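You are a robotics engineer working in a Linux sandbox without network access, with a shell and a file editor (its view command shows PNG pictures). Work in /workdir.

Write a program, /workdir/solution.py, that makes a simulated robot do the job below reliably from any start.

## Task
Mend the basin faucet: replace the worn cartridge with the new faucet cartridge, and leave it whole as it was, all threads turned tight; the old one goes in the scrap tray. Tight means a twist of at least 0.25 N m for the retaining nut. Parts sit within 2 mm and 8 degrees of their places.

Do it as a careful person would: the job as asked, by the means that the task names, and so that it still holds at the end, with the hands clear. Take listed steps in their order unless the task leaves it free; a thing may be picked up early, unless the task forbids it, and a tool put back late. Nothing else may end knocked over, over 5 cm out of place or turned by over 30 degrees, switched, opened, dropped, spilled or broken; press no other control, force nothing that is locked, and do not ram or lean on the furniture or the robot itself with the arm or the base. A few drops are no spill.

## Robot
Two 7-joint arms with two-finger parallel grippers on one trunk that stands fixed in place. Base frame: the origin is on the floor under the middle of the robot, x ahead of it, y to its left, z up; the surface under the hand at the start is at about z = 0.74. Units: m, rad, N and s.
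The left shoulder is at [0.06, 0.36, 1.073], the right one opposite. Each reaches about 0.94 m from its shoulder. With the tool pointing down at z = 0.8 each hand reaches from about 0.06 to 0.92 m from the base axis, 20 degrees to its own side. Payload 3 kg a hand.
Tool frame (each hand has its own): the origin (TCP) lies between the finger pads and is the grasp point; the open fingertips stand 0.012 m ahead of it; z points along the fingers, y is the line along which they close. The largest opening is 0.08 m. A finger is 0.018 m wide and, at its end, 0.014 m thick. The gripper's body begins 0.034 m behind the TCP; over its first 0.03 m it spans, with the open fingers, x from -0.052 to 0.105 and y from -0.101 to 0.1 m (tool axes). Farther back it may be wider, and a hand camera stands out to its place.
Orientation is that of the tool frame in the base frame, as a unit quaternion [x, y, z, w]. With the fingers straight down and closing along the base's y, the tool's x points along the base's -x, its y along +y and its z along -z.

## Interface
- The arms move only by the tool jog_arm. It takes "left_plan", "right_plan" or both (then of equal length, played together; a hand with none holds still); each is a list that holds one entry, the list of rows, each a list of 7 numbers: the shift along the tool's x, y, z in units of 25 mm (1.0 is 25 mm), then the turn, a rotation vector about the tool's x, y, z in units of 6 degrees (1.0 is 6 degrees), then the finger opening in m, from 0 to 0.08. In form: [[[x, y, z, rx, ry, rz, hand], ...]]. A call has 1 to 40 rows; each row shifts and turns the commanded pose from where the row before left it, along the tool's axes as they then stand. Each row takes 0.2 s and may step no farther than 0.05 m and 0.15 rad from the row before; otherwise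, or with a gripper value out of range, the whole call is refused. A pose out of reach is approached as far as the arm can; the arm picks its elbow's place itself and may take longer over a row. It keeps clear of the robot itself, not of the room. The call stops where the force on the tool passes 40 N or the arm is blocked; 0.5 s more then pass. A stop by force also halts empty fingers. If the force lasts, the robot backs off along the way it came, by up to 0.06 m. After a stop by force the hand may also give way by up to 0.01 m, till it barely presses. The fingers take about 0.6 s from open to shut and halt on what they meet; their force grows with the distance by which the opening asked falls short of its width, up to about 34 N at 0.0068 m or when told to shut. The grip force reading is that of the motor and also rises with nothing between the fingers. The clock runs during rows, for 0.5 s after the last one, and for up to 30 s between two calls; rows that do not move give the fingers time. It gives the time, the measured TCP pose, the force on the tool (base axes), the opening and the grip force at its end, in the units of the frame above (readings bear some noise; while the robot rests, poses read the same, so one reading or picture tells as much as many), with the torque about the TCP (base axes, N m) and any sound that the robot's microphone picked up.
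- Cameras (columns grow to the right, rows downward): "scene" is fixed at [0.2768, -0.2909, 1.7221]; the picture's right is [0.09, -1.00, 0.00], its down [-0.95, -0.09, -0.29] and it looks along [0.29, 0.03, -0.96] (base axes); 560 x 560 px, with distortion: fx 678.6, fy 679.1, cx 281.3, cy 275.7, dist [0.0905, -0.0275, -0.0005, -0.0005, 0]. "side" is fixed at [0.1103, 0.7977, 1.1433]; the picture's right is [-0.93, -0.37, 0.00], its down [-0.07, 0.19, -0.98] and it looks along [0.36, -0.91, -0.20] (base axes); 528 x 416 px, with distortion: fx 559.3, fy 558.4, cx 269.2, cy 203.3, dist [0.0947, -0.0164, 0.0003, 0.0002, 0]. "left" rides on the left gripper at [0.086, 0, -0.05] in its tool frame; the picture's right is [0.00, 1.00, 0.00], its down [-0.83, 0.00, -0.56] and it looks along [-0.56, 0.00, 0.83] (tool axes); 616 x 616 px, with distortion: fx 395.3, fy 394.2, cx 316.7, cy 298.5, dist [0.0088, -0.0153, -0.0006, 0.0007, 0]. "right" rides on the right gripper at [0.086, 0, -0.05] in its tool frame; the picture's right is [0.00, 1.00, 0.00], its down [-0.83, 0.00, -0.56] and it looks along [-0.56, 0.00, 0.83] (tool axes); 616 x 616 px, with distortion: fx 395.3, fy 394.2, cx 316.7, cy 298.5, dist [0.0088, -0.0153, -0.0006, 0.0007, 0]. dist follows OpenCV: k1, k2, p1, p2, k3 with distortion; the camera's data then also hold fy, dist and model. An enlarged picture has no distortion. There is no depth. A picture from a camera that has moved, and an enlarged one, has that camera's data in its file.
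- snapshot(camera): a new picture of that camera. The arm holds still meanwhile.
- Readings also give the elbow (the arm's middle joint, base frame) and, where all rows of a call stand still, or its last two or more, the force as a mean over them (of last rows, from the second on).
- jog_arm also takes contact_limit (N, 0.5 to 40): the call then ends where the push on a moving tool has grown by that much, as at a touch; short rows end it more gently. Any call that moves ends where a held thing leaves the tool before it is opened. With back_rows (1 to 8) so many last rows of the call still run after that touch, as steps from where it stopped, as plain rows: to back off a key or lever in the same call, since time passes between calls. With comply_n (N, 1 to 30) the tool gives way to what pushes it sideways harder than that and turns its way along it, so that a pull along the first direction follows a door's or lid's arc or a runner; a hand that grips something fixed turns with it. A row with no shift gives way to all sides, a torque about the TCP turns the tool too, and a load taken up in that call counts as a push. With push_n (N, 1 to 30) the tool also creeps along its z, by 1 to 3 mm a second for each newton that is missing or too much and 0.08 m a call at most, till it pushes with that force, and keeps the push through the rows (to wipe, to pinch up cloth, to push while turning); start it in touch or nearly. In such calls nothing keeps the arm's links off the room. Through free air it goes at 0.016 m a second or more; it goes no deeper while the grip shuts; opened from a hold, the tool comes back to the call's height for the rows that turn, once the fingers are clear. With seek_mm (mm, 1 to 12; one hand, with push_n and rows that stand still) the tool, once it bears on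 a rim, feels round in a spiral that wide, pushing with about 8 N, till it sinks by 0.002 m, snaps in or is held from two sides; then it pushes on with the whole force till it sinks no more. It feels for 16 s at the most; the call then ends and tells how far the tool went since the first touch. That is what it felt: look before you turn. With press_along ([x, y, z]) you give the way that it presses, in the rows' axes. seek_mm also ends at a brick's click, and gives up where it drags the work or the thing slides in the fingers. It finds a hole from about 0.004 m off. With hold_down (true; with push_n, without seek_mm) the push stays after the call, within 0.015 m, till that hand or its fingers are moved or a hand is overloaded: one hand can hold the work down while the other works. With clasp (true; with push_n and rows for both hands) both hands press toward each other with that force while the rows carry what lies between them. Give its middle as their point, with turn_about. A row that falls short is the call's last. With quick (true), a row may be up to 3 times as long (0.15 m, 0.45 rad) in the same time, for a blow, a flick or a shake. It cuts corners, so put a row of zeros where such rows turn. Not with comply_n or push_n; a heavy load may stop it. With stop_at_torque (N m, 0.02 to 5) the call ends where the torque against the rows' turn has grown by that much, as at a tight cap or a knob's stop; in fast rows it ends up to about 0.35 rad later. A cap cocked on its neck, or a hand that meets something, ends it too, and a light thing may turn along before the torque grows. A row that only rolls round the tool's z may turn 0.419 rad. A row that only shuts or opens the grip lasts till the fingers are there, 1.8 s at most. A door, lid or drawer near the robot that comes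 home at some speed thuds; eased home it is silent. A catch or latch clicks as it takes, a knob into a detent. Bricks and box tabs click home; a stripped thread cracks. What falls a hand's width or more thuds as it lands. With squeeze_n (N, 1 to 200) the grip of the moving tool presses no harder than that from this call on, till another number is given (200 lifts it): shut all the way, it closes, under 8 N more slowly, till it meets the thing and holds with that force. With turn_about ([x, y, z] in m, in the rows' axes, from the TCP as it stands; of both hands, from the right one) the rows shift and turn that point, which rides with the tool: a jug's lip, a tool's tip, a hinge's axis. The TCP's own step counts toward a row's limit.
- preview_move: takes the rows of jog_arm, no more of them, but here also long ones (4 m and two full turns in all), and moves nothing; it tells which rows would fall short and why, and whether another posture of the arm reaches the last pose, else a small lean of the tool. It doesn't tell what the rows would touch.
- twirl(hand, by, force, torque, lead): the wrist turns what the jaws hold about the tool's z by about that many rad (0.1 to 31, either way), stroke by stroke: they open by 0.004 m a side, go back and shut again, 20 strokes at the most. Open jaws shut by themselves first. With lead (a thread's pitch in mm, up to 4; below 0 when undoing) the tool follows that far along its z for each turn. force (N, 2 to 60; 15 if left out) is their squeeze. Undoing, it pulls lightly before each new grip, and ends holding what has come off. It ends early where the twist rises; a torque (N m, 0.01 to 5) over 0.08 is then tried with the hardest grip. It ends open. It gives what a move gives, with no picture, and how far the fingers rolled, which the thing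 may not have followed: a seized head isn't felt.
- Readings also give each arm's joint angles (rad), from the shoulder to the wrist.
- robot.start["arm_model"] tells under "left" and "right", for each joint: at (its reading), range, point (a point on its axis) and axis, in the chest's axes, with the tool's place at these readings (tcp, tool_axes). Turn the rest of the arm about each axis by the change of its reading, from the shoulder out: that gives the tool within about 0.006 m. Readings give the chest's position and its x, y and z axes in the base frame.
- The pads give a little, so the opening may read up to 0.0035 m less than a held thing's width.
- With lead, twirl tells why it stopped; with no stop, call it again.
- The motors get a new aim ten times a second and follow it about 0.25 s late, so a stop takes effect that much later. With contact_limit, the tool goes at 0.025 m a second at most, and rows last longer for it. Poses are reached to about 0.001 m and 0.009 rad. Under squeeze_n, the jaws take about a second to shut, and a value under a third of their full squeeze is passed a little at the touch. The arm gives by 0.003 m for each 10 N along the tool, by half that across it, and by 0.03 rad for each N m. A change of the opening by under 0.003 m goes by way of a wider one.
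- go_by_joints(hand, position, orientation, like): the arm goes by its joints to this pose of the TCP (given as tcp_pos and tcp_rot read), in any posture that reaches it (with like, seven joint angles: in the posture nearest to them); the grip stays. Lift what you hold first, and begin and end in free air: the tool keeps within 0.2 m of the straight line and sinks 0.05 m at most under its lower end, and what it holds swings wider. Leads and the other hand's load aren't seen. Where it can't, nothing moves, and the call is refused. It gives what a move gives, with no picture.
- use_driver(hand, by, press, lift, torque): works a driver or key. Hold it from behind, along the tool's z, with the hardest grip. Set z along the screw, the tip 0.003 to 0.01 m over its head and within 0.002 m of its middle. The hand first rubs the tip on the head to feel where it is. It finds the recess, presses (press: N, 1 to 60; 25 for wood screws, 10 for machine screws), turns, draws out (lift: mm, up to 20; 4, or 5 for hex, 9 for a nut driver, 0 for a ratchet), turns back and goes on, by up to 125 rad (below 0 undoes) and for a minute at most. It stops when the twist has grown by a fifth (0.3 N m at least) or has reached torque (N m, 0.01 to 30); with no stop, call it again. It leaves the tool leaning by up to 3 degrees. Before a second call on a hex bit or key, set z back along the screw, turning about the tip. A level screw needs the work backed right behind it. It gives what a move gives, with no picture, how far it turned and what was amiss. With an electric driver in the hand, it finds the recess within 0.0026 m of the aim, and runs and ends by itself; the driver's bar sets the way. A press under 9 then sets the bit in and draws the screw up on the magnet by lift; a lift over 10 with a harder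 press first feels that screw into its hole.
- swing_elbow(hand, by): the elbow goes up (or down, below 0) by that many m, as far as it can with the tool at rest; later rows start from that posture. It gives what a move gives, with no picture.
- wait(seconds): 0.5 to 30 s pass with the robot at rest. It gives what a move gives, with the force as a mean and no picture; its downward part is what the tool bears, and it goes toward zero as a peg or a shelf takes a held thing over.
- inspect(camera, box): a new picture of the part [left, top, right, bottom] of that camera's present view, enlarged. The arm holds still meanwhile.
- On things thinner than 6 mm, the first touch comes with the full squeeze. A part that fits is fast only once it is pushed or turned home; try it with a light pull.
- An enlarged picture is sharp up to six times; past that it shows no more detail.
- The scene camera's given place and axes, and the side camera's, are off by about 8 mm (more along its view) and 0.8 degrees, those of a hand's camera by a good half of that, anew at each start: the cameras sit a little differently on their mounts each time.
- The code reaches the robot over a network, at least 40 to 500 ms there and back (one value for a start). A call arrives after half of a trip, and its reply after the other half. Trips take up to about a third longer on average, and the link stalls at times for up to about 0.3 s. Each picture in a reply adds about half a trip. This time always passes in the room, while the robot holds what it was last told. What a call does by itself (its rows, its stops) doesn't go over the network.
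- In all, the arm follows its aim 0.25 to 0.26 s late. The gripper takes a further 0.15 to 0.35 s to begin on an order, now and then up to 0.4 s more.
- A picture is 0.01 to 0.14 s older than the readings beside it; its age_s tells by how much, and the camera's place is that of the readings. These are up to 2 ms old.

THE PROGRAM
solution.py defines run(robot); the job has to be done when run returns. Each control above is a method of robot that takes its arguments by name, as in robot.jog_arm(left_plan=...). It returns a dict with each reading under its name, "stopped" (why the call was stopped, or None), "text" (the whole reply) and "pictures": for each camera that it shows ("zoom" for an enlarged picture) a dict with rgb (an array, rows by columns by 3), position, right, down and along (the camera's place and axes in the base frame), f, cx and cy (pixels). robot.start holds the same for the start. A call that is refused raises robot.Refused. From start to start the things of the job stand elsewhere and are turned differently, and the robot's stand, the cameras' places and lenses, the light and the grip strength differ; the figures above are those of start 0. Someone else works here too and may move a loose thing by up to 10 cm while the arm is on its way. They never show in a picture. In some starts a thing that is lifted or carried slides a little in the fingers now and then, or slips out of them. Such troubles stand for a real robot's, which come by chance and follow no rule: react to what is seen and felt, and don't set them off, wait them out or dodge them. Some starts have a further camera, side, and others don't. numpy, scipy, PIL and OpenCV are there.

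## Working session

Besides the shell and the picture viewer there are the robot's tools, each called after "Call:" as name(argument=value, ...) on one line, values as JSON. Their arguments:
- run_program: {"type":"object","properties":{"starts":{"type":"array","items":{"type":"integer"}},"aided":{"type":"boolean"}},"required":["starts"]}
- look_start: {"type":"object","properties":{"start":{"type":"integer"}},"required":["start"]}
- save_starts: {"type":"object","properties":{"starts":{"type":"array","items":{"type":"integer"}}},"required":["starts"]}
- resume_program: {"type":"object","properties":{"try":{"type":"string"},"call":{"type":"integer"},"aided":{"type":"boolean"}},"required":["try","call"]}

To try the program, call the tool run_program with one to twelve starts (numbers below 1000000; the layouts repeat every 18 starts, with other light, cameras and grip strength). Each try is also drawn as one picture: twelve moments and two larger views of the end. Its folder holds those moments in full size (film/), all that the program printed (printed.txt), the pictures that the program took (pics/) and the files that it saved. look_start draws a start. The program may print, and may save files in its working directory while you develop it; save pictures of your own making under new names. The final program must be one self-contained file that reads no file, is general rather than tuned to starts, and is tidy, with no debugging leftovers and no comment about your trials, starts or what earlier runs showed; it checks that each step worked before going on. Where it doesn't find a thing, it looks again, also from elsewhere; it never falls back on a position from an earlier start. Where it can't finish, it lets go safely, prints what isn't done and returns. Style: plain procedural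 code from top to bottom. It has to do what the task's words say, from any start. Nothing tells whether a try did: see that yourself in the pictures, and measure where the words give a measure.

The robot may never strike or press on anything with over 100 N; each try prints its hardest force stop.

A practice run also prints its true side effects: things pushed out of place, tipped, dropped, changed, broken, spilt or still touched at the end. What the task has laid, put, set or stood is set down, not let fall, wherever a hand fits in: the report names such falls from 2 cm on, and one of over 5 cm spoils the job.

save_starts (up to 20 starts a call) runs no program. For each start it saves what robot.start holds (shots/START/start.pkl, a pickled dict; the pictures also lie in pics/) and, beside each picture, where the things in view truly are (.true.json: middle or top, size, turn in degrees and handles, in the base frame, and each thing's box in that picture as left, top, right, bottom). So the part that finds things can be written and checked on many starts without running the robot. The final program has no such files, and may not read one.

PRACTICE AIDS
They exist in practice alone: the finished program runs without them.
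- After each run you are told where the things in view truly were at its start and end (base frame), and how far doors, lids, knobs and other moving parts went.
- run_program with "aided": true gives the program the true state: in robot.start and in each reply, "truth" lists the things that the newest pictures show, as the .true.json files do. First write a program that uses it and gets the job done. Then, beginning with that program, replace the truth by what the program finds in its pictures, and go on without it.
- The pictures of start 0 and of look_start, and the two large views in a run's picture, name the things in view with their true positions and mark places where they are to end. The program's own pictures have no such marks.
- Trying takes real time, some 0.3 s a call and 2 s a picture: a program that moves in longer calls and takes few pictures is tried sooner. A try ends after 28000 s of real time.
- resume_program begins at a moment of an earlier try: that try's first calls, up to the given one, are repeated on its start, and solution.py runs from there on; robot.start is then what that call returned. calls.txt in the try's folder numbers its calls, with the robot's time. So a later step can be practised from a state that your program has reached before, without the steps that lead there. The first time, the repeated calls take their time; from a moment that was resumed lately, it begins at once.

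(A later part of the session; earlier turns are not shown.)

```bash
cd /workdir && cat dev/p/f_find.py
```

```text
# ---------------------------------------------------------------- fitting a shape to a picture

def depth_inside(view, solids, pixels):
    """By how many pixels each pixel lies inside the outline of the solids."""
    depth = np.full(len(pixels), -1e4)
    for solid in solids:
        corners = project(view, solid)
        corners = corners[cv2.convexHull(np.float32(corners), returnPoints=False)[:, 0]]
        normals = (np.roll(corners, -1, axis=0) - corners)[:, ::-1] * [-1, 1]
        normals /= np.linalg.norm(normals, axis=1, keepdims=True) + 1e-9
        depth = np.maximum(depth, (pixels @ normals.T - (corners * normals).sum(1)).min(1))
    return depth


def outline_depth(view, item, pose, pixels):
    coloured = item.coloured if abs(pose[1][2, 2]) > 0.5 else item.coloured_lying
    return np.minimum(depth_inside(view, placed(coloured, *pose), pixels),
                      -depth_inside(view, placed(item.pale, *pose), pixels))


def pixels_round(view, item, pose, margin, stride):
    corners = project(view, np.vstack(placed(item.solids, *pose)))
    low, high = np.clip([corners.min(0) - margin, corners.max(0) + margin], -300, 900)
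    return lattice(np.arange(low[0], high[0] + 1, stride), np.arange(low[1], high[1] + 1, stride), [0])[:, :2]


def visible(view, pixels):
    columns, rows = np.clip(pixels, 0, np.array(view.hidden.shape[::-1]) - 1).astype(int).T
    return in_picture(view, pixels) & (view.hidden[rows, columns] == 0)


def edge_points(view, image, item, pose, reach):
    """The sharpest edges of the image within reach of the thing's outline. A mask counts where it falls outward."""
    stride = max(1.0, item.radius * scale_at(view, pose[0]) / 30)
    pixels = pixels_round(view, item, pose, stride, stride)
    depth = outline_depth(view, item, pose, pixels)
    pixels, depth = pixels[np.abs(depth) < stride / 2], depth[np.abs(depth) < stride / 2]
    if len(pixels) == 0:
        return pixels
    inward = np.stack([outline_depth(view, item, pose, pixels + nudge) - depth for nudge in 0.1 * np.eye(2)], 1) / 0.1
    steps = np.linspace(-1, 1, 49) * max(reach * scale_at(view, pose[0]), 2.5)
    lines = pixels[:, None] + (steps - depth[:, None])[..., None] * inward[:, None]
    values = sample(image, lines)
    rise = values[:, 6:] - values[:, :-6]
    rise = np.linalg.norm(rise, axis=2) if image.ndim == 3 else cv2.blur(rise, (5, 1))
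    best = rise.argmax(1)
    points = lines[np.arange(len(lines)), best + 3]
    sharp = rise.max(1) > 0.2 * np.percentile(rise.max(1), 80)
    return points[(best > 0) & (best < rise.shape[1] - 1) & sharp & visible(view, points)]


def moved(item, pose, frame, doubt, x):
    """The pose shifted along the frame's axes and turned about them, by x times each doubt that is not zero."""
    change = np.array(doubt, float)
    change[change > 0] *= x
    pivot, turn = pose[0] + pose[1][:, 2] * max(item.hold, item.middle), turned(frame @ change[3:])
    return pivot + frame @ change[:3] + turn @ (pose[0] - pivot), turn @ pose[1]


def fit_pose(sights, item, pose, frame, doubt, reach):
    """Moves the pose till the thing's outline in each view lies on the edges of its mask, then on those of the picture."""
    def misfit(x, edges, allowance):
        now = moved(item, pose, frame, doubt, x)
        errors = np.concatenate([outline_depth(view, item, now, points) / scale_at(view, pose[0]) for view, points in edges])
        return np.r_[errors / (1 + (errors / allowance) ** 2) ** 0.25 / 0.0002 * np.sqrt(30 / len(errors)), x]

    x = np.zeros(np.count_nonzero(doubt))
    pictures = [(view, cv2.GaussianBlur(np.float32(view.rgb), (0, 0), 0.7)) for view, _ in sights]
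    for images, span in ((sights, reach), (sights, reach / 2), (sights, 0.003), (pictures, 0.001), (pictures, 0.0007)):
        edges = [(view, edge_points(view, image, item, moved(item, pose, frame, doubt, x), span)) for view, image in images]
        if sum(len(points) for _, points in edges) > 20:
            x = least_squares(misfit, x, args=(edges, span / 4), method="lm", max_nfev=60, xtol=1e-3, ftol=1e-3).x
    return moved(item, pose, frame, doubt, x)


def fit_lever(lever, sights, pose, frame, doubt):
    """The lever's pose that gives its dots the marks seen in these views."""
    def misfit(x):
        dots, errors = placed(lever.dots, *moved(lever, pose, frame, doubt, x)), [x]
        for view, marks in sights:
            rims = [project(view, dot) for dot in dots]
            expected = dot_marks(*[(rim.mean(0), np.cov(rim.T, bias=True) / 2) for rim in rims])
            errors.append((expected - marks) / scale_at(view, pose[0]) / DOT_NOISE)
        return np.concatenate(errors)

    fits = [least_squares(misfit, [0, 0, 0, 0, pitch, 0], method="lm") for pitch in (-2, -1, 0, 1, 2)]
    return moved(lever, pose, frame, doubt, min(fits, key=lambda fit: fit.cost).x)


def agreement(view, mask, item, pose, fineness=20):
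    """How well the thing in this pose explains the mask, from 0 to 1. It is low too if little of it is in sight."""
    scale = scale_at(view, pose[0])
    pixels = pixels_round(view, item, pose, 0.008 * scale, max(1, item.radius * scale / fineness))
    depth, shown = outline_depth(view, item, pose, pixels), visible(view, pixels)
    inside = (depth > 0) & shown
    seen = (sample(mask, pixels) > 0.5 - 0.001 * np.sign(depth)) & shown & (depth > -0.008 * scale)
    return (inside & seen).sum() / max((inside | seen).sum(), item.least_shown * (depth > 0).sum(), 1)


def edge_support(view, item, pose):
    """Of the edges near the thing's outline, the share that lies on it."""
    points = edge_points(view, cv2.GaussianBlur(np.float32(view.rgb), (0, 0), 0.7), item, pose, 0.004)
    return (np.abs(outline_depth(view, item, pose, points)) < 0.0013 * scale_at(view, pose[0])).sum() / max(len(points), 20)


def likeness(view, mask, item, pose):
    """The mask of a colourless thing is blurred by glare, so its edges count too."""
    return agreement(view, mask, item, pose) * (0.7 + 0.7 * edge_support(view, item, pose) if item.colour == "other" else 1)


def best_pose(view, mask, item, poses, fineness=20):
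    return max(poses, key=lambda pose: agreement(view, mask, item, pose, fineness))


def best_cover(sights, item, poses, shifts):
    """Of these poses about one middle, each with any of the shifts, the one that covers most of the masks and least else."""
    middle, play, steps, covers = middle_of(item, poses[0]), 18, np.arange(-60, 61), 0
    for view, mask in sights:
        stride = item.radius * scale_at(view, middle) / 10
        pixels = project(view, middle) + stride * lattice(steps, steps, [0])[:, :2]
        votes = np.float32((2 * sample(mask, pixels) - 1) * visible(view, pixels)).reshape(len(steps), -1)
        inner = pixels.reshape(*votes.shape, 2)[play:-play, play:-play]
        shapes = [outline_depth(view, item, pose, inner.reshape(-1, 2)).reshape(inner.shape[:2]) > 0 for pose in poses]
        places = play + (project(view, middle + shifts) - project(view, middle)) / stride
        covers += np.array([sample(cv2.matchTemplate(votes, np.float32(shape), cv2.TM_CCORR), places) for shape in shapes])
    pose, by = np.unravel_index(covers.argmax(), covers.shape)
    return poses[pose][0] + shifts[by], poses[pose][1]


# ---------------------------------------------------------------- finding things

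def clutter(job, view):
    """The pixels that show mapped things, what lies beyond the table, or a colourless patch too broad for a part."""
    pixels = np.dstack(np.indices(view.hidden.shape)[::-1])
    scale = scale_at(view, at_height(view, view.centre, job.table))
    patches = cv2.morphologyEx(np.uint8(shade(job, view, "other") > 0.5), cv2.MORPH_CLOSE, np.ones((5, 5)))
    covered = distance_from(distance_from(patches <= view.hidden) > 0.03 * scale) < 0.04 * scale
    heights = np.where(job.edge_distance < 0.008, 0.001, job.heights)
    for level in (0, 0.015, 0.03, 0.05, 0.08, 0.12):
        covered |= map_value(job, heights, at_height(view, pixels, job.table + level)) > level
    return covered


def screened(job, view, item):
    """The view, knowing what else may hide a thing on the table or, for the colourless lever, be taken for it."""
    result = SimpleNamespace(**vars(view))
    for other in (job.faucet, job.tray, *job.parts):
        if other is not item and other.position is not None:
            solids = placed(other.solids, *(held_pose(job) if other is job.held else (other.position, other.axes)))
            lowest = 0 if item is job.lever and other is not job.tray else job.table + 0.033
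            covered = shadow(view, [solid for solid in solids if solid[:, 2].max() > lowest])
            if other is job.faucet or cv2.mean(shade(job, view, other.colour), covered)[0] > 0.15:
                result.hidden = result.hidden | covered
    if item is job.lever:
        result.hidden |= clutter(job, result)
    return result


def held_pose(job):
    position, axes = tool_pose(job)
    return position + axes @ job.in_hand[0], axes @ job.in_hand[1]


def in_work_area(job, point):
    """Whether a point is near the faucet and, if behind it where pictures of the parts may stand, on bare table."""
    offset = (point - job.faucet.position) @ job.faucet.axes
    bare = map_value(job, job.heights, point) == 0 and map_value(job, job.edge_distance, point) > 0.02
    return (offset[0] > -0.09 or bare) and np.linalg.norm(offset) < 0.45


def in_tray(job, point):
    return job.tray.position is not None and \
        (np.abs((point - job.tray.position) @ job.tray.axes)[:2] < [0.068, 0.053]).all()


def resting_poses(job, item, centre, stance, count, first_yaw=0.0):
    """The thing resting in that stance with its middle over that point, turned to so many yaws."""
    on_plate = gap(PLATE[None], [(centre - job.faucet.position) @ job.faucet.axes * [1, 1, 0]]) == 0
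    level = job.table + (0 if item is job.tray else PLATE[1, 2] if on_plate else TRAY_FLOOR * in_tray(job, centre))
    centre = np.r_[centre[:2], level + item.middle * stance[2, 2] - (item.points @ stance[2]).min()]
    all_axes = [turned(UP * yaw) @ stance for yaw in first_yaw + np.arange(count) * 2 * np.pi / count]
    return [(centre - item.middle * axes[:, 2], axes) for axes in all_axes]


def middle_of(item, pose=None):
    position, axes = pose or (item.position, item.axes)
    return position + item.middle * axes[:, 2]


def other_end_up(item, pose):
    axes = pose[1] * [1, -1, -1]
    return middle_of(item, pose) - item.middle * axes[:, 2], axes


def bore_edge(view, nut):
    """How strongly an edge runs round in the nut's nearer face, or None if too little of that face shows."""
    sight = view.position - middle_of(nut)
    facing = sight @ nut.axes[:, 2] / np.linalg.norm(sight)
    rings = np.array([turned_solid((radius, nut.middle * (1 + np.sign(facing)))) for radius in np.linspace(0.017, 0.0245, 16)])
    pixels = project(view, nut.position + rings @ nut.axes.T)
    shown = visible(view, pixels[0]) & visible(view, pixels[-1])
    if abs(facing) < 0.35 or shown.mean() < 0.4:
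        return None
    values = np.log(sample(cv2.GaussianBlur(np.float32(view.rgb[..., 0]), (0, 0), 1), pixels[:, shown]) + 10)
    return np.median(np.abs(values[3:] - values[:-3]).max(0))


def note_pose(job, view, item, pose):
    """Notes where a thing is. The nut is taken to have the same end up as before, unless the view shows the other."""
    reverse = item is job.nut and pose[1][:, 2] @ item.axes[:, 2] < 0
    item.position, item.axes = other_end_up(item, pose) if reverse else pose
    edge = bore_edge(view, item) if item is job.nut else None
    if edge is not None and (edge > BORE_EDGE) == ((view.position - middle_of(item)) @ item.axes[:, 2] > 0):
        item.position, item.axes = other_end_up(item, (item.position, item.axes))


def candidates(job, view, mask, item):
    """The middles of the mask's patches that are near the faucet and of about the thing's size."""
    blobs = cv2.morphologyEx(np.uint8((mask >= 0.5) & (view.hidden == 0)), cv2.MORPH_OPEN, np.ones((3, 3)))
    labels, weights = cv2.connectedComponents(blobs)[1].ravel(), np.where(mask > 0.5, 1, 0.2)
    areas, rows, columns = [np.bincount(labels, (weights * values).ravel())[1:] for values in (1, *np.indices(mask.shape))]
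    centres = at_height(view, np.c_[columns / areas, rows / areas], job.table + item.middle)
    return [centre for centre, area in zip(centres, areas)
            if 0.25 < area / np.pi / (item.radius * scale_at(view, centre)) ** 2 < 4 and in_work_area(job, centre)]


def fit_stance(job, view, mask, item, centre, stance):
    """The pose near the centre in which the thing, resting in that stance, fits the view best."""
    doubt, steps = [0.03, 0.03, 0, 0, 0, 0.3], np.arange(-18, 19) * item.radius / 10
    pose = best_cover([(view, mask)], item, resting_poses(job, item, centre, stance, 60), lattice(steps, steps, [0]))
    pose = fit_pose([(view, mask)], item, pose, np.eye(3), doubt, 0.4 * item.radius)
    poses = resting_poses(job, item, middle_of(item, pose), stance, 36, yaw_of((pose[1] @ stance.T)[:, 0]))
    return fit_pose([(view, mask)], item, best_pose(view, mask, item, poses, 40), np.eye(3), doubt, 0.25 * item.radius)


def spot(job, item, view):
    """Notes where the view shows the thing on the table; tells whether it does."""
    if item is job.lever and spot_dots(job, view):
        return True
    view, mask = screened(job, view, item), shade(job, view, item.colour)
    best = LIKENESS, None
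    for centre, stance in product(candidates(job, view, mask, item), item.stances):
        if best[0] < 1 or item is job.lever:
            pose = fit_stance(job, view, mask, item, centre, stance)
            as_before = item.position is not None and np.linalg.norm((middle_of(item, pose) - middle_of(item))[:2]) < 0.02
            score = likeness(view, mask, item, pose) - 0.05 * (stance is not item.stances[0]) + 0.12 * as_before
            if score > best[0] and stands_free(job, view, item, pose):
                best = score, pose
    if best[1]:
        note_pose(job, view, item, best[1])
    return bool(best[1])


def stands_free(job, view, item, pose):
    """Whether the thing is clear of the faucet's body and the ground shows round it, unlike round a printed picture."""
    if np.linalg.norm((part_points(item, *pose) - job.faucet.position)[:, :2], axis=1).min() < 0.024:
        return False
    scale = scale_at(view, pose[0])
    pixels = pixels_round(view, item, pose, 0.025 * scale, 4)
    depth = depth_inside(view, placed(item.solids, *pose), pixels) / scale
    pixels = pixels[(depth < -0.003) & (depth > -0.025) & visible(view, pixels)]
    return len(pixels) > 0 and sample(shade(job, view, "other"), pixels).mean() < 0.85


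def sight_dots(job, near, within):
    """An enlarged view of the lever's dots with their marks, in a list; it is empty if none show near that point."""
    view = look(job)
    scale = scale_at(view, near)
    for marks in dot_pairs(view, scale)[:4]:
        offset = (marks[:2] - project(view, near)) / scale
        if np.linalg.norm(offset) < within:
            point = near + offset @ view.axes[:2]
            close = corrected(enlarge(job, job.hand, view, point, 0.02), job.mount)
            for close_marks in dot_pairs(close, scale_at(close, point)):
                if are_dots(close_marks, scale_at(close, point)):
                    return [(close, close_marks)]
    return []


def lever_from_dots(view, marks, level, lean=0.0):
    """The pose of the lever if its dots show so at that level and it leans so far toward its handle."""
    red, blue = at_height(view, dot_pixels(marks), level)
    axes = Rotation.from_euler("ZY", [yaw_of(red - blue) + np.pi / 2, lean]).as_matrix()
    return (red + blue) / 2 - HUB_HEIGHT * axes[:, 2], axes


def shows_dots(lever):
    return tilt_of(lever.axes) < 1.2


def top_of(pose):
    return pose[0] + HUB_HEIGHT * pose[1][:, 2]


def measure_lever(job):
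    """Looks at the lever from above and at a slant, and notes how it stands or leans; tells whether it is there."""
    lever, sights = job.lever, []
    top = top_of((lever.position, lever.axes))
    overlook(job, top, top[2] - job.table + 0.15)
    sights += sight_dots(job, top, 0.045)
    if not sights:
        return False
    pose = lever_from_dots(*sights[0], top[2])
    yaw = job.neutral + np.clip(wrap(back_yaw(pose[1]) - job.neutral), -WRIST_RANGE, WRIST_RANGE)
    travel(job, top_of(pose) + 0.04 * UP, downward(yaw))
    sights += sight_dots(job, top_of(pose), 0.04)
    lever.position, lever.axes = fit_lever(lever, sights, pose, pose[1], [0.03, 0.03, 0.03, 0.2, 0.5, 0.5])
    for lean in (0, LEAN_ON_HANDLE):
        pose = lever_from_dots(*sights[-1], top_of((lever.position, lever.axes))[2], lean)
        if (np.abs(turn_between(pose[1], lever.axes))[:2] < [0.17, 0.07]).all():
            lever.position, lever.axes = pose
    return True


def spot_dots(job, view):
    """Notes an upright lever where its dots show in the view and again in an enlarged one; tells whether they do."""
    level = job.table + HUB_HEIGHT
    for marks in dot_pairs(view, scale_at(view, at_height(view, view.centre, level)))[:6]:
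        pose = lever_from_dots(view, marks, level)
        if in_work_area(job, pose[0]) and sight_dots(job, top_of(pose), 0.005):
            job.lever.position, job.lever.axes = pose
            return True
    return False


def overlook(job, point, height):
    """Brings the camera straight over the point."""
    heights, points = height_map(job, 0.012), hand_points(0.08)
    now = yaw_of(-job.aim_axes[:, 0])
    options = []
    for yaw in wrist_yaws(job, np.radians(20)):
        axes = downward(yaw, -0.35)
        position = np.r_[point[:2], job.table + height] - axes @ CAMERA_PLACE
        aside = (position - 0.2 * axes[:, 2] - job.top) @ job.outward
        cost = 0.01 * abs(wrap(yaw - now)) + 0.015 * (yaw - job.neutral) ** 2 + 0.6 * max(aside - 0.17, 0)
        options.append((cost - min(clearance(job, heights, points, position, axes), 0.06), position, axes))
    job.opening = 0.08
    travel(job, *min(options, key=lambda option: option[0])[1:])


def find(job, item):
    """Looks for a thing on the table, first where it was and then from other places, and measures it from above."""
    front, glimpses = job.faucet.position - 0.12 * heading(job.yaw), []
    points = [front + offset for offset in (0, -0.2 * job.outward, 0.1 * job.outward,
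                                            0.13 * heading(job.yaw) - 0.2 * job.outward, 0.15 * heading(job.yaw))]
    if item.position is not None:
        points.insert(0, middle_of(item))
    for index, point in enumerate(points):
        overlook(job, point, 0.33 if index else 0.26)
        for _ in range(3):
            view = look(job)
            if not spot(job, item, view):
                glimpses += candidates(job, view, shade(job, view, item.colour), item)
                break
            under_spout = gap(UNDER_SPOUT, [(middle_of(item) - job.faucet.position) @ job.faucet.axes]) < 0.012
            if under_spout or np.linalg.norm((middle_of(item) - point)[:2]) < 0.012:
                if item is job.lever and shows_dots(item) and not under_spout and measure_lever(job):
                    return
                close = look(job, middle_of(item), 0.11 if item is job.lever else 2.5 * item.radius)
                if spot(job, item, close):
                    return
                break
            point = middle_of(item)
            overlook(job, point, 0.26)
    while glimpses and item is not job.lever and item is not job.tray:
        point = min(glimpses, key=lambda glimpse: np.linalg.norm(glimpse - job.faucet.position))
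        if np.linalg.norm(point - job.faucet.position) < 0.3 and find_perched(job, item, point + 0.05 * UP):
            return
        glimpses = [glimpse for glimpse in glimpses if np.linalg.norm(glimpse - point) > 0.06]
    raise GiveUp("the " + item.name + " was not found")


def check_place(job, item):
    """Measures a thing again from near by, if enough of it is in sight; tells whether it may still be there."""
    pose = item.position, item.axes
    if item is job.lever:
        view = screened(job, look(job), item)
        if not shows_dots(item) or not visible(view, project(view, [top_of(pose)])).all():
            return True
        sights = sight_dots(job, top_of(pose), 0.01)
        if sights:
            item.position, item.axes = fit_lever(item, sights, pose, np.eye(3), [0.005, 0.005, 1e-4, 1e-3, 1e-3, 0.1])
        return bool(sights)
    view = look(job) if over_faucet(job, item) else screened(job, look(job), item)
    pixels = pixels_round(view, item, pose, 0, 3)
    if visible(view, pixels[outline_depth(view, item, pose, pixels) > 0]).mean() < 0.45:
        return True
    mask = shade(job, view, item.colour)
    pose = fit_pose([(view, mask)], item, pose, np.eye(3), [0.005, 0.005, 0, 0, 0, 0], 0.005)
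    there = agreement(view, mask, item, pose) > LIKENESS
    if there:
        note_pose(job, view, item, pose)
    return there


def over_faucet(job, part):
    return np.linalg.norm((part.position - job.faucet.position)[:2]) < 0.07 and part.position[2] > job.table + 0.06


def on_axis(job, part):
    return over_faucet(job, part) and np.linalg.norm((part.position - job.faucet.position)[:2]) < 0.008 \
        and tilt_of(part.axes) < 0.12


def find_on_axis(job, part):
    """Looks whether the nut or a cartridge is on the faucet's axis, and notes how high."""
    job.opening = 0.08
    travel(job, part.position + UP * (part.hold + 0.06), downward(job.yaw))
    view = look(job, middle_of(part), 0.055)
    mask = shade(job, view, part.colour)
    poses = [(part.position + UP * rise, part.axes) for rise in np.arange(0, 0.031, 0.003)]
    pose = fit_pose([(view, mask)], part, best_pose(view, mask, part, poses), np.eye(3), [0.0005, 0.0005, 0.01, 0, 0, 0], 0.004)
    part.position, part.axes = pose
    return agreement(view, mask, part, pose) > LIKENESS


def find_on_faucet(job, part):
    """Looks whether the part is on the faucet, and notes how it sits."""
    seat(job, part)
    if part is job.lever:
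        return measure_lever(job) and over_faucet(job, part)
    if job.fast and find_on_axis(job, part):
        return True
    return find_perched(job, part, job.faucet.position + 0.11 * UP) and over_faucet(job, part)


def fit_freely(job, sights, part, point):
    """The pose near the point that fits several views best, at any height and tilt, and how well it does."""
    def posed(middle, all_axes):
        return [(middle - part.middle * axes[:, 2], axes) for axes in all_axes]

    across, heights, steps = np.arange(-0.072, 0.073, 0.004), np.arange(0, 0.17, 0.004), np.arange(-10, 11) * 0.002
    space = lattice(point[0] + across, point[1] + across, job.table + heights)
    inside = np.min([sample(mask, project(view, space)) * visible(view, project(view, space)) for view, mask in sights], 0)
    middle = space[gaussian_filter(inside.reshape(len(across), len(across), -1), 150 * part.radius).argmax()]
    leans = [turned(tilt * heading(yaw)) for tilt in np.linspace(0, np.pi / (2 if part is job.nut else 1), 11)
             for yaw in np.linspace(0, 2 * np.pi, 1 + int(20 * np.sin(tilt)), endpoint=False)]
    for _ in range(2):
        pose = best_cover(sights, part, posed(middle, leans), lattice(steps, steps, steps))
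        middle = middle_of(part, pose)
    pose = fit_pose(sights, part, pose, pose[1], [0.01, 0.01, 0.01, 0.3, 0.3, 0], 0.005)
    spins = [pose[1] @ turned(UP * spin) for spin in np.arange(36) * np.pi / 18]
    pose = max(posed(middle_of(part, pose), spins), key=lambda pose: sum(agreement(*sight, part, pose, 40) for sight in sights))
    pose = fit_pose(sights, part, pose, pose[1], [0.005, 0.005, 0.005, 0.1, 0.1, 0.3], 0.004)
    return pose, np.mean([agreement(*sight, part, pose) for sight in sights])


def open_sight(job, view, part):
    """The view and the part's mask in it. Where something may stand before the part, its absence tells nothing."""
    mask = shade(job, view, part.colour)
    view.hidden |= screened(job, view, part).hidden & cv2.dilate(np.uint8(mask < 0.5), np.ones((5, 5)))
    return view, mask


def find_perched(job, part, point):
    """Looks from three sides for a part that rests on something near that point; tells whether it is there."""
    sights = []
    job.opening = 0.08
    for turn in (0, -1.2, 1.2):
        travel(job, point + 0.1 * UP, downward(job.neutral + turn))
        sights.append(open_sight(job, look(job, point, 0.075), part))
    pose, score = fit_freely(job, sights, part, point)
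    if score > 0.7:
        note_pose(job, sights[0][0], part, pose)
    return score > 0.7


def measure_held(job):
    """Measures how the part sits in the fingers now; tells whether it could."""
    part, (position, axes), pose = job.held, tool_pose(job), held_pose(job)
    if part is job.lever:
        sights = shows_dots(part) and sight_dots(job, top_of(pose), 0.04)
        if not sights:
            return False
        pose = fit_lever(part, sights, pose, axes, [0.001, 0.001, 0.008, 0.01, 0.5, 0.05])
    else:
        view = look(job)
        mask = shade(job, view, part.colour)
        poses = [(pose[0] - UP * slide, pose[1]) for slide in np.arange(-0.012, 0.018, 0.002)]
        pose = fit_pose([(view, mask)], part, best_pose(view, mask, part, poses), axes,
                        [0.0005, 0.001, 0.01, 0, 0.02, 0], 0.004)
        if agreement(view, mask, part, pose) < 0.75:
            return False
    job.in_hand = axes.T @ (pose[0] - position), axes.T @ pose[1]
    return True
```

```bash
cd /workdir && cat dev/p/g_handle.py
```

```text
# ---------------------------------------------------------------- taking a part

def wrist_yaws(job, step=np.radians(10)):
    return job.neutral + np.arange(-WRIST_RANGE, WRIST_RANGE + 1e-6, step)


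def wrist_turn(job, yaw):
    return abs(wrap(yaw - job.neutral))


def tilt_of(axes):
    return np.arccos(np.clip(axes[2, 2], -1, 1))


def back_yaw(axes):
    """The way that a hand's camera looks, or the way from a part's front to its back."""
    return yaw_of(np.cross(UP, axes[:, 1] * np.sign(axes[2, 2] + 1e-9)))


def stroke_start(job, sense):
    """The hand's yaw at the start of a stroke on the nut; sense is 1 to do it up and -1 to undo it."""
    room = WRIST_RANGE - STROKE / 2
    return job.neutral + np.clip(wrap(job.yaw - job.neutral), -room, room) + sense * STROKE / 2


def fitting_axes(job, part, axes_in_hand):
    """How the hand must be turned to put the part on the faucet, or None if it can't be."""
    axes = job.faucet.axes @ axes_in_hand.T
    if part is job.nut:
        axes = turned(UP * (stroke_start(job, 1) - back_yaw(axes))) @ axes
    upright = tilt_of(-axes) < (0.06 if part is job.nut else 0.15)
    return axes if upright and wrist_turn(job, back_yaw(axes)) < WRIST_RANGE + 0.01 else None


def unrest(job, part, axes):
    """How badly a part comes to rest if let go so: below 1 it will stand, at 1 it lies flat, above 2 it will not."""
    tilt = tilt_of(axes)
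    if tilt < 0.7 * np.arctan2(part.radius, part.middle):
        return tilt
    height = part.middle * axes[2, 2] - (part.points @ axes[2]).min()
    return 1 + min(8 * abs(tilt - np.pi / 2), 1.2) + 0.5 * abs(np.sin(2 * tilt)) + 30 * max(height - part.radius, 0) \
        + 2 * abs(axes[2, 0]) * (part is job.lever)


def grip_places(job, part):
    """Where the fingers can go on a part as it stands or lies: a point, how much higher, the width, the hand's yaws."""
    axis, both_ways = part.axes[:, 2], np.array([0, np.pi])
    point, length = part.position + part.hold * axis, part.points[:, 2].max()
    spare = part.spare if axis[2] > 0.6 else 0.004
    if np.hypot(*axis[:2]) < (0.6 if part.sides == 4 else 0.17):
        if part is job.nut:
            point = middle_of(part) + UP * (part.hold - part.middle)
        places = [(point, spare, part.width, back_yaw(part.axes) + np.arange(part.sides) * 2 * np.pi / part.sides)]
    else:
        places = [(point if part is job.lever else middle_of(part), spare, 2 * part.radius, yaw_of(axis) + both_ways)]
    if abs(axis[2]) < 0.17:
        over_bore = 0.02 * UP * (part is job.nut)
        places += [(part.position + axis * length / 2 + over_bore, 0.002, length, yaw_of(axis) + np.pi / 2 + both_ways)] \
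            * (part is not job.lever)
    elif part is job.lever:
        places += [(part.position + part.axes @ on_handle, 0.002 if axis[2] > 0 else 0.01, HANDLE_WIDTH,
                    yaw_of(part.axes[:, 0]) + both_ways) for on_handle in ((0.04, 0, 0.023), (0.068, 0, 0.027))]
    return places


def failed_before(failures, axes):
    """A cost for turning the hand much as it was in earlier failures."""
    return 0.4 * sum(np.linalg.norm(turn_between(axes, other)) < 0.35 for other in failures)


def grip_cost(job, part, width, yaw, pitch):
    """Low for a hand that is at ease and can put the part on the faucet, or at least stand it up."""
    axes = downward(yaw, pitch)
    cost = 0.2 * abs(pitch) + 0.01 * wrist_turn(job, yaw) + max(wrist_turn(job, yaw) - WRIST_RANGE, 0)
    cost += failed_before(job.failed_grips, axes)
    if part is job.old:
        return cost + 0.5 * (width > 2 * part.radius)
    fitting = fitting_axes(job, part, axes.T @ part.axes) if width == part.width else None
    cost += 1 if fitting is None else 0.05 * abs(wrap(back_yaw(fitting) - job.yaw)) + tilt_of(-fitting)
    return cost + min(unrest(job, part, downward(yaw, later) @ axes.T @ part.axes) for later in PITCHES)


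def grip_options(job, part, point, spare, width, yaws):
    """Ways to grip a part at one place. A leaning hand may come in sideways and grip short of the middle."""
    level, hand = part_points(part, part.position, part.axes)[:, 2].min(), hand_points(width)
    off_middle = np.linalg.norm((point - middle_of(part))[:2])
    for yaw, pitch in product(yaws, PITCHES):
        axes, back = downward(yaw, pitch), -np.sign(pitch) * heading(yaw)
        least_rise = max(level + 0.0015 - point[2] - (hand @ axes[2]).min(), 0)
        most_rise = spare + 0.007 * abs(pitch)
        if least_rise > most_rise or wrist_turn(job, yaw) > WRIST_LIMIT:
            continue
        cost = grip_cost(job, part, width, yaw, pitch) + 2 * off_middle + cramp(job, point[:2], axes)
        approaches = [(0, 0 * UP)]
        if abs(pitch) > 0.25:
            approaches += [(short * width / 2, 0.014 * UP + 0.06 * back) for short in (0, 0.3, 0.55)]
        for (short, way), rise, room in product(approaches, np.linspace(least_rise, most_rise, 3), (FINGER_ROOM, 0.011)):
            yield SimpleNamespace(cost=cost + 10 * rise + 40 * short + 0.3 * way.any() + 30 * (FINGER_ROOM - room),
                                  point=point + rise * UP + short * back, axes=axes, width=width,
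                                  opening=min(width + room, 0.08), way=way)


def grip_room(job, part, option, around):
    """How near the hand comes to something on its way to that grip; none if the part can't come out that way."""
    own = part_points(part, part.position, part.axes)
    if gap(UNDER_SPOUT, (own + option.way - job.faucet.position) @ job.faucet.axes) == 0:
        return 0
    boxes = hand_boxes(option.width + 0.009, option.opening)
    offsets = [share * option.way for share in (0, 0.25, 0.5, 0.75) if option.way.any()] \
        + [option.way + height * UP for height in np.arange(0, 0.1, 0.008)]
    room = 0.004
    for (points, weight), offset in product(((own, 4 if part.sides == 4 else 1.3), (around, 1)), offsets):
        room = room and min(room, weight * gap(boxes, (points - option.point - offset) @ option.axes))
    return room


def brushing(part, others, way):
    """How much a part brushes against other things when it is moved that way."""
    own = part_points(part, part.position, part.axes)
    return sum((others.query(own + share * way)[0] < 0.003).mean() for share in np.linspace(0.25, 1, 7))


def choose_grip(job, part):
    around, best = surroundings(job, part), (np.inf, None)
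    others = KDTree(around)
    options = [option for place in grip_places(job, part) for option in grip_options(job, part, *place)]
    for option in sorted(options, key=lambda option: option.cost):
        if option.cost < best[0] and wrist_has_room(job, option.point + option.way, option.axes):
            room = grip_room(job, part, option, around)
            cost = option.cost + 400 * (0.004 - room)
            if room > 0.0005 and cost < best[0]:
                cost += 30 * brushing(part, others, option.way) if option.way.any() else 0
                if cost < best[0] and reachable(job, option.point, option.axes):
                    best = cost, option
    return best[1]


def tried_before(job, places):
    """A cost for places that the present part was already meant to go to."""
    return sum(0.3 * (np.linalg.norm(places - place, axis=-1) < 0.05) for place in job.tried_places)


def shove_costs(job, part, around, direction):
    """A cost for each length of shove in that direction. It grows with contacts and falls with the room for a grip."""
    others, plan, costs = KDTree(around), KDTree(around[:, :2]), []
    point, _, width, yaws = grip_places(job, part)[0]
    coming_down = hand_boxes(width, width + FINGER_ROOM) - [[0, 0, 0.1], [0, 0, 0]]
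    for way in np.outer(SHOVES, direction):
        end = (middle_of(part) + way)[:2]
        room = max(gap(coming_down, (around - point - way) @ downward(yaw)) for yaw in yaws[::1 + len(yaws) // 8])
        edge = map_value(job, job.edge_distance, part_points(part, part.position + way, part.axes)).min()
        gain = 80 * min(room, 0.012) + 10 * min(plan.query(end)[0], 0.07) \
            + 4 * min(np.linalg.norm(end - job.faucet.position[:2]), 0.16)
        costs.append(3 * np.linalg.norm(way) + 3 * brushing(part, others, way) + tried_before(job, end)
                     + 60 * max(0.035 - edge, 0) - gain)
    return np.array(costs)


def shove_holds(job, part, direction):
    """Ways for the shut fingers to go at a part, from behind or onto its top: a cost, a pose to aim at, the approach."""
    own, hand = part_points(part, part.position, part.axes), hand_points(0)
    own = own[np.linalg.norm((own - middle_of(part))[:, :2], axis=1) < part.radius + 0.002]
    low, high = own[:, 2].min(), own[:, 2].max()
    rolls = part is not job.lever and abs(part.axes[2, 2]) < 0.6
    spots = [(10 * height + 0.5 * abs(aside) + 1.6 * (rolls and part is job.nut),
              middle_of(part) + aside * part.radius * np.cross(UP, direction), low + height, direction)
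             for height, aside in product((0.004, 0.01, 0.024), (0, -0.6, 0.6)) if low + height < high - 0.008]
    spots.append((0.6 + rolls, own[own[:, 2] > high - 0.002].mean(0), high, -UP))
    yaws = [yaw for yaw in job.yaw + np.arange(24) * np.pi / 12 if wrist_turn(job, yaw) < WRIST_RANGE]
    for yaw, pitch in product(yaws, PITCHES[1::3]):
        axes = downward(yaw, pitch)
        tip = np.r_[FINGERTIP * axes[:2, 2], (hand @ axes[2]).min()]
        strain = 0.2 * abs(pitch) + 0.03 * wrist_turn(job, yaw) + cramp(job, part.position[:2], axes) \
            + 3 * failed_before(job.failed_shoves, axes)
        for cost, point, level, approach in spots:
            slant = abs(pitch) if approach[2] else max(-axes[:, 2] @ direction, 0)
            yield cost + slant + strain, np.r_[point[:2], level] - tip, axes, approach


def choose_shove(job, part):
    """The hand's pose with the shut fingers just behind a part or over it, their way to it, and the way to shove it."""
    own, around = part_points(part, part.position, part.axes), surroundings(job, part)
    around = around[around[:, 2] > own[:, 2].min() + 0.002]
    boxes, best = hand_boxes(0, 0) + [[-0.003], [0.003]], (np.inf,)
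    directions = [(shove_costs(job, part, around, way), way) for way in map(heading, job.yaw + np.arange(16) * np.pi / 8)]
    for way_costs, direction in sorted(directions, key=lambda option: option[0].min()):
        for cost, aim, axes, approach in sorted(shove_holds(job, part, direction), key=lambda hold: hold[0]):
            def run(points, start, way, boxes=boxes):
                return free_run(boxes, (points - start) @ axes, way @ axes)

            if cost + way_costs.min() >= best[0]:
                break
            start = aim + approach * (run(own, aim - 0.12 * approach, approach, boxes[len(HAND):]) - 0.121)
            if np.linalg.norm(start - aim) > 0.12 or not wrist_has_room(job, start, axes):
                continue
            costs = np.where(SHOVES < run(around, start, direction), cost + way_costs, np.inf)
            if costs.min() < best[0] and all(
                    run(points, start, -axes[:, 2]) > 0.04 and run(points, start - 0.04 * axes[:, 2], UP) > 0.1
                    for points in (own, around)) and reachable(job, start, axes):
                best = costs.min(), start, axes, approach, SHOVES[costs.argmin()] * direction
    if len(best) == 1:
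        raise GiveUp("the fingers can't get at the " + part.name)
    return best[1:]


def shove(job, part):
    """Moves a part that the fingers can't get round to where there is more room."""
    start, axes, approach, way = choose_shove(job, part)
    job.opening, entry = 0, start - 0.04 * axes[:, 2]
    job.failed_shoves.append(axes)
    if not travel(job, entry, axes) or np.linalg.norm((job.aim - entry)[:2]) > 0.01:
        return
    keep_elbow_in(job, [(start, axes), (start + way, axes)])
    move(job, (entry, axes), (start, axes), step=0.004, contact_limit=5)
    if np.linalg.norm(job.aim - start) < 0.004:
        job.failed_shoves.pop()
        job.tried_places.append((middle_of(part) + way)[:2])
        if approach[2]:
            lower_to(job, start[2] - 0.008, force=3, step=0.002)
            shift(job, way, step=0.004, push_n=5, press_along=(approach @ axes).tolist())
        else:
            shift(job, way, step=0.003, contact_limit=8)
            shift(job, -0.004 * approach, step=0.004)
    move(job, (job.aim - 0.04 * axes[:, 2], job.aim_axes), step=0.005, contact_limit=12)


def note_held(job, part):
    position, axes = tool_pose(job)
    job.held, job.in_hand = part, (axes.T @ (part.position - position), axes.T @ part.axes)


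def grips(job, width):
    return abs(reading(job, "grip_width") - width) < 0.0045


def grip(job, width):
    """Squeezes something that wide with full force, but no farther, so that it can't be shot from the fingers."""
    opening = job.opening
    set_fingers(job, width - SQUEEZE)
    if grips(job, width):
        return True
    set_fingers(job, opening)
    return False


def come_down(job, point, axes):
    """Lowers the open fingers round a part; tells whether they got there."""
    settle(job, np.r_[point[:2], job.aim[2]], axes)
    if lower_to(job, point[2], force=5, step=0.004):
        there = job.aim[2] < point[2] + 0.002
        shift(job, UP * (0.001 if there else 0.02))
        return there
    return True


def take_loose(job, part):
    chosen = choose_grip(job, part)
    if not chosen or len(job.failed_grips) >= 3:
        job.failed_grips.clear()
        shove(job, part)
        return False
    job.opening = chosen.opening
    middle, axis = middle_of(part), part.axes[:, 2]
    there = travel(job, chosen.point + chosen.way + 0.035 * UP, chosen.axes) and check_place(job, part)
    if part.axes[:, 2] @ axis < 0:
        return False
    job.failed_grips.append(chosen.axes)
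    point = chosen.point + middle_of(part) - middle
    if not (there and come_down(job, point + chosen.way, chosen.axes)):
        return False
    way_out = job.aim, job.aim_axes
    if chosen.way.any():
        shift(job, -chosen.way, step=0.004, contact_limit=5)
    gripped = grip(job, chosen.width)
    if gripped:
        job.failed_grips, job.failed_shoves = [], []
        position, axes = tool_pose(job)
        part.position = part.position - axes[:, 1] * ((point - position) @ axes[:, 1])
        if chosen.width == job.new.width:
            part.axes = turned(UP * wrap(4 * (back_yaw(axes) - back_yaw(part.axes))) / 4) @ part.axes
        check_place(job, part)
        note_held(job, part)
    if chosen.way.any():
        move(job, way_out, step=0.004, contact_limit=12)
    return gripped


def take_from_faucet(job, part):
    axes = downward(stroke_start(job, -1) if part is job.nut else back_yaw(part.axes))
    point = part.position + part.hold * UP
    job.opening = part.width + FINGER_ROOM
    if not travel(job, point + 0.03 * UP, axes):
        return False
    keep_elbow_in(job, [(point, axes), *[(point, downward(stroke_start(job, 1)))] * (part is job.nut)])
    if not come_down(job, point, axes):
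        return False
    if part is job.nut:
        undo_nut(job)
    if not grip(job, part.width):
        return False
    part.position = tool_pose(job)[0] - part.hold * UP
    note_held(job, part)
    return True


def lift(job):
    """Raises the held part straight up till it is clear of what it stood on or in; tells whether it came."""
    room = clearance(job, height_map(job, 0), part_points(job.held, *job.in_hand), job.aim, job.aim_axes)
    return not shift(job, UP * max(0.014 - room, 0.005), step=0.005)


def carry(job, goal, axes):
    """Takes the held part to just above the goal, higher after each bump; tells whether it could be measured there."""
    for margin in (0.018, 0.035, 0.06, 0.1):
        stopped = glide(job, *route(job, goal, axes, margin))
        if stopped:
            shift(job, 0.01 * UP, step=0.003, contact_limit=12)
        measured = measure_held(job)
        if not stopped:
            return measured
    raise GiveUp("the " + job.held.name + " kept bumping into something")


def release_opening(job):
    return min(float(reading(job, "grip_width")) + FINGER_ROOM, 0.08)


def release(job):
    part, job.held = job.held, None
    part.position, part.axes = held_pose(job)
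    set_fingers(job, release_opening(job))
    shift(job, -0.045 * job.aim_axes[:, 2], step=0.01)


# ---------------------------------------------------------------- setting a part down

def parking_places(job, part):
    """Free places for a part and the hand around it, best first, as rows of cost, x, y and the hand's yaw."""
    scrap = footprint(job, placed([drum(0.035, 0, 0.075)], job.tray.position, np.eye(3)))
    heights = np.maximum(height_map(job, 0.012, without=[part]), scrap)
    hold = max(part.hold, FINGERTIP)
    body = part_points(part, -UP * hold, np.eye(3)) * [1, -1, -1]
    points = np.vstack([hand_points(part.width + FINGER_ROOM), body])
    spots = job.faucet.position + lattice(*[np.arange(-0.32, 0.321, 0.008)] * 2, [0])
    offsets, edge = spots - job.faucet.position, map_value(job, job.edge_distance, spots)
    costs = (np.linalg.norm(offsets, axis=1) + 5 * np.maximum(offsets @ job.outward - 0.1, 0)
             + 2 * np.maximum(0.07 - edge, 0) + 5 * np.maximum(offsets @ heading(job.yaw) + 0.03, 0))
    usable = (map_value(job, heights, spots) == 0) & (edge > 0.038) & (costs < 0.6)
    spots, costs = spots[usable], costs[usable]
    places = []
    for yaw in wrist_yaws(job):
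        world = spots[:, None] + UP * hold + points @ downward(yaw).T
        free = (world[..., 2] - job.table - map_value(job, heights, world) > -0.001).all(1)
        free &= (map_value(job, job.edge_distance, world[:, -len(body):]) > 0.005).all(1)
        places += [(cost + 0.015 * (yaw - job.neutral) ** 2, *spot[:2], yaw)
                   for cost, spot in zip(costs[free], spots[free])]
    if not places:
        raise GiveUp("no room was found for the " + part.name)
    return np.array(sorted(places))


def leave_room_for_nut(job, places):
    """The lever's parking places, each weighed with the best place that it leaves for the nut."""
    places, nuts = places[:3000], parking_places(job, job.nut)[:3000]
    across = np.c_[-np.sin(nuts[:, 3]), np.cos(nuts[:, 3])]
    nut_and_fingers = nuts[:, None, 1:3] + [[-0.045], [0], [0.045]] * across[:, None]
    for place in places:
        handle = -heading(place[3])[:2]
        offsets = nut_and_fingers - place[1:3]
        gaps = np.linalg.norm(offsets - np.clip(offsets @ handle, 0, 0.08)[..., None] * handle, axis=2)
        place[0] += nuts[(gaps > [0.048, 0.066, 0.048]).all(1), 0].min(initial=1.0)
    return places[np.argsort(places[:, 0])]


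def righting_yaw(job, axes):
    """The hand's yaw for the next quarter turn of a part that lies so, or None if it will stand."""
    if axes[2, 2] > 0.6:
        return None
    if axes[2, 2] > -0.7:
        return yaw_of(-axes[:, 2])
    return min(yaw_of(axes[:, 1]) + np.array([0, np.pi]), key=lambda yaw: wrist_turn(job, yaw))


def choose_set_down(job, places, level):
    """The hand's pose that stands the held part at one of the places or lays it ready to be stood up; or None."""
    part, options = job.held, []
    hand, body = hand_points(release_opening(job)), part_points(part, *job.in_hand)
    points, brink = np.vstack([hand, body]), np.maximum(0.1 - map_value(job, job.edge_distance, places[:, 1:3]), 0)
    for pitch in PITCHES:
        lowest = (points @ downward(0, pitch)[2]).min()
        fall = (body @ downward(0, pitch)[2]).min() - lowest
        rest = abs(pitch) if part is job.old else unrest(job, part, downward(0, pitch) @ job.in_hand[1])
        for yaw in wrist_yaws(job) if fall < 0.012 else ():
            axes = downward(yaw, pitch)
            part_axes, middle = axes @ job.in_hand[1], axes @ middle_of(part, job.in_hand)
            next_yaw = None if part is job.old else righting_yaw(job, part_axes)
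            costs = places[:, 0] + rest + 10 * fall + 10 * brink * abs(pitch) + cramp(job, places[:, 1:3], axes)
            if next_yaw is None:
                costs += 0.1 * np.abs(wrap((yaw if part is job.nut else back_yaw(part_axes)) - places[:, 3]))
            else:
                costs += 0.1 * wrist_turn(job, next_yaw) + cramp(job, places[:, 1:3], downward(next_yaw, 0.6))
            options += [(cost, np.r_[place[1:3] - middle[:2], level - lowest], axes, place, next_yaw)
                        for cost, place in zip(costs, places)]
    heights = height_map(job, 0.007)
    for _, position, axes, place, next_yaw in sorted(options, key=lambda option: option[0]):
        if next_yaw is not None:
            next_grip = np.r_[place[1:3], level + 0.025], downward(next_yaw, 0.6)
            if not wrist_has_room(job, *next_grip) or clearance(job, heights, hand, *next_grip) < 0:
                continue
        on_table = map_value(job, job.edge_distance, position + body @ axes.T).min() > 0.05 * tilt_of(-axes)
        if on_table and clearance(job, heights, points, position, axes) > -0.001 and reachable(job, position, axes):
            return position, axes
    return None


def set_down(job, level):
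    """Lowers the held part till it stands or the hand all but does, and lets go of it; tells whether it got so low."""
    hand_down, part_down = [level - (points @ job.aim_axes[2]).min()
                            for points in (hand_points(release_opening(job)), part_points(job.held, *job.in_hand))]
    hand_down += TIP_ROOM
    touched = lower_to(job, max(hand_down, part_down - 0.015), step=0.002)
    if job.aim[2] > part_down + 0.018 or not touched and job.aim[2] > hand_down + 0.002:
        shift(job, 0.02 * UP, step=0.005)
        return False
    if job.held is job.lever and held_pose(job)[1][2, 0] < -0.2:
        lower_to(job, hand_down, force=14, step=0.002)
    release(job)
    return True


def park(job):
    places = parking_places(job, job.held)
    if job.held is job.lever and on_axis(job, job.nut) and shows_dots(job.lever):
        places = leave_room_for_nut(job, places)
    places = places[np.unique(np.round(places[:, 1:3] / 0.02), axis=0, return_index=True)[1]]
    places[:, 0] += tried_before(job, places[:, 1:3])
    for _ in range(6):
        before, pose = job.in_hand[1], choose_set_down(job, places, job.table)
        if not pose:
            break
        carry(job, *pose)
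        if np.linalg.norm(turn_between(before, job.in_hand[1])) < 0.1:
            if set_down(job, job.table):
                job.tried_places.append(pose[0][:2])
                return
            places = places[np.linalg.norm(places[:, 1:3] - pose[0][:2], axis=1) > 0.05]
    raise GiveUp("the " + job.held.name + " could not be set down")


def put_in_tray(job):
    """Sets the held part down in the tray; or on the table, if the tray has gone or the hand doesn't fit in so."""
    places = np.array([[10 * np.linalg.norm(offset), *(job.tray.position + job.tray.axes @ offset)[:2], job.yaw]
                       for offset in lattice([-0.012, 0, 0.012], [-0.012, 0, 0.012], [0])])
    pose = choose_set_down(job, places, job.table + TRAY_FLOOR)
    if pose:
        carry(job, pose[0] + 0.045 * UP, pose[1])
    if not (pose and check_place(job, job.tray) and set_down(job, job.table + TRAY_FLOOR)):
        park(job)
        find(job, job.tray)
```

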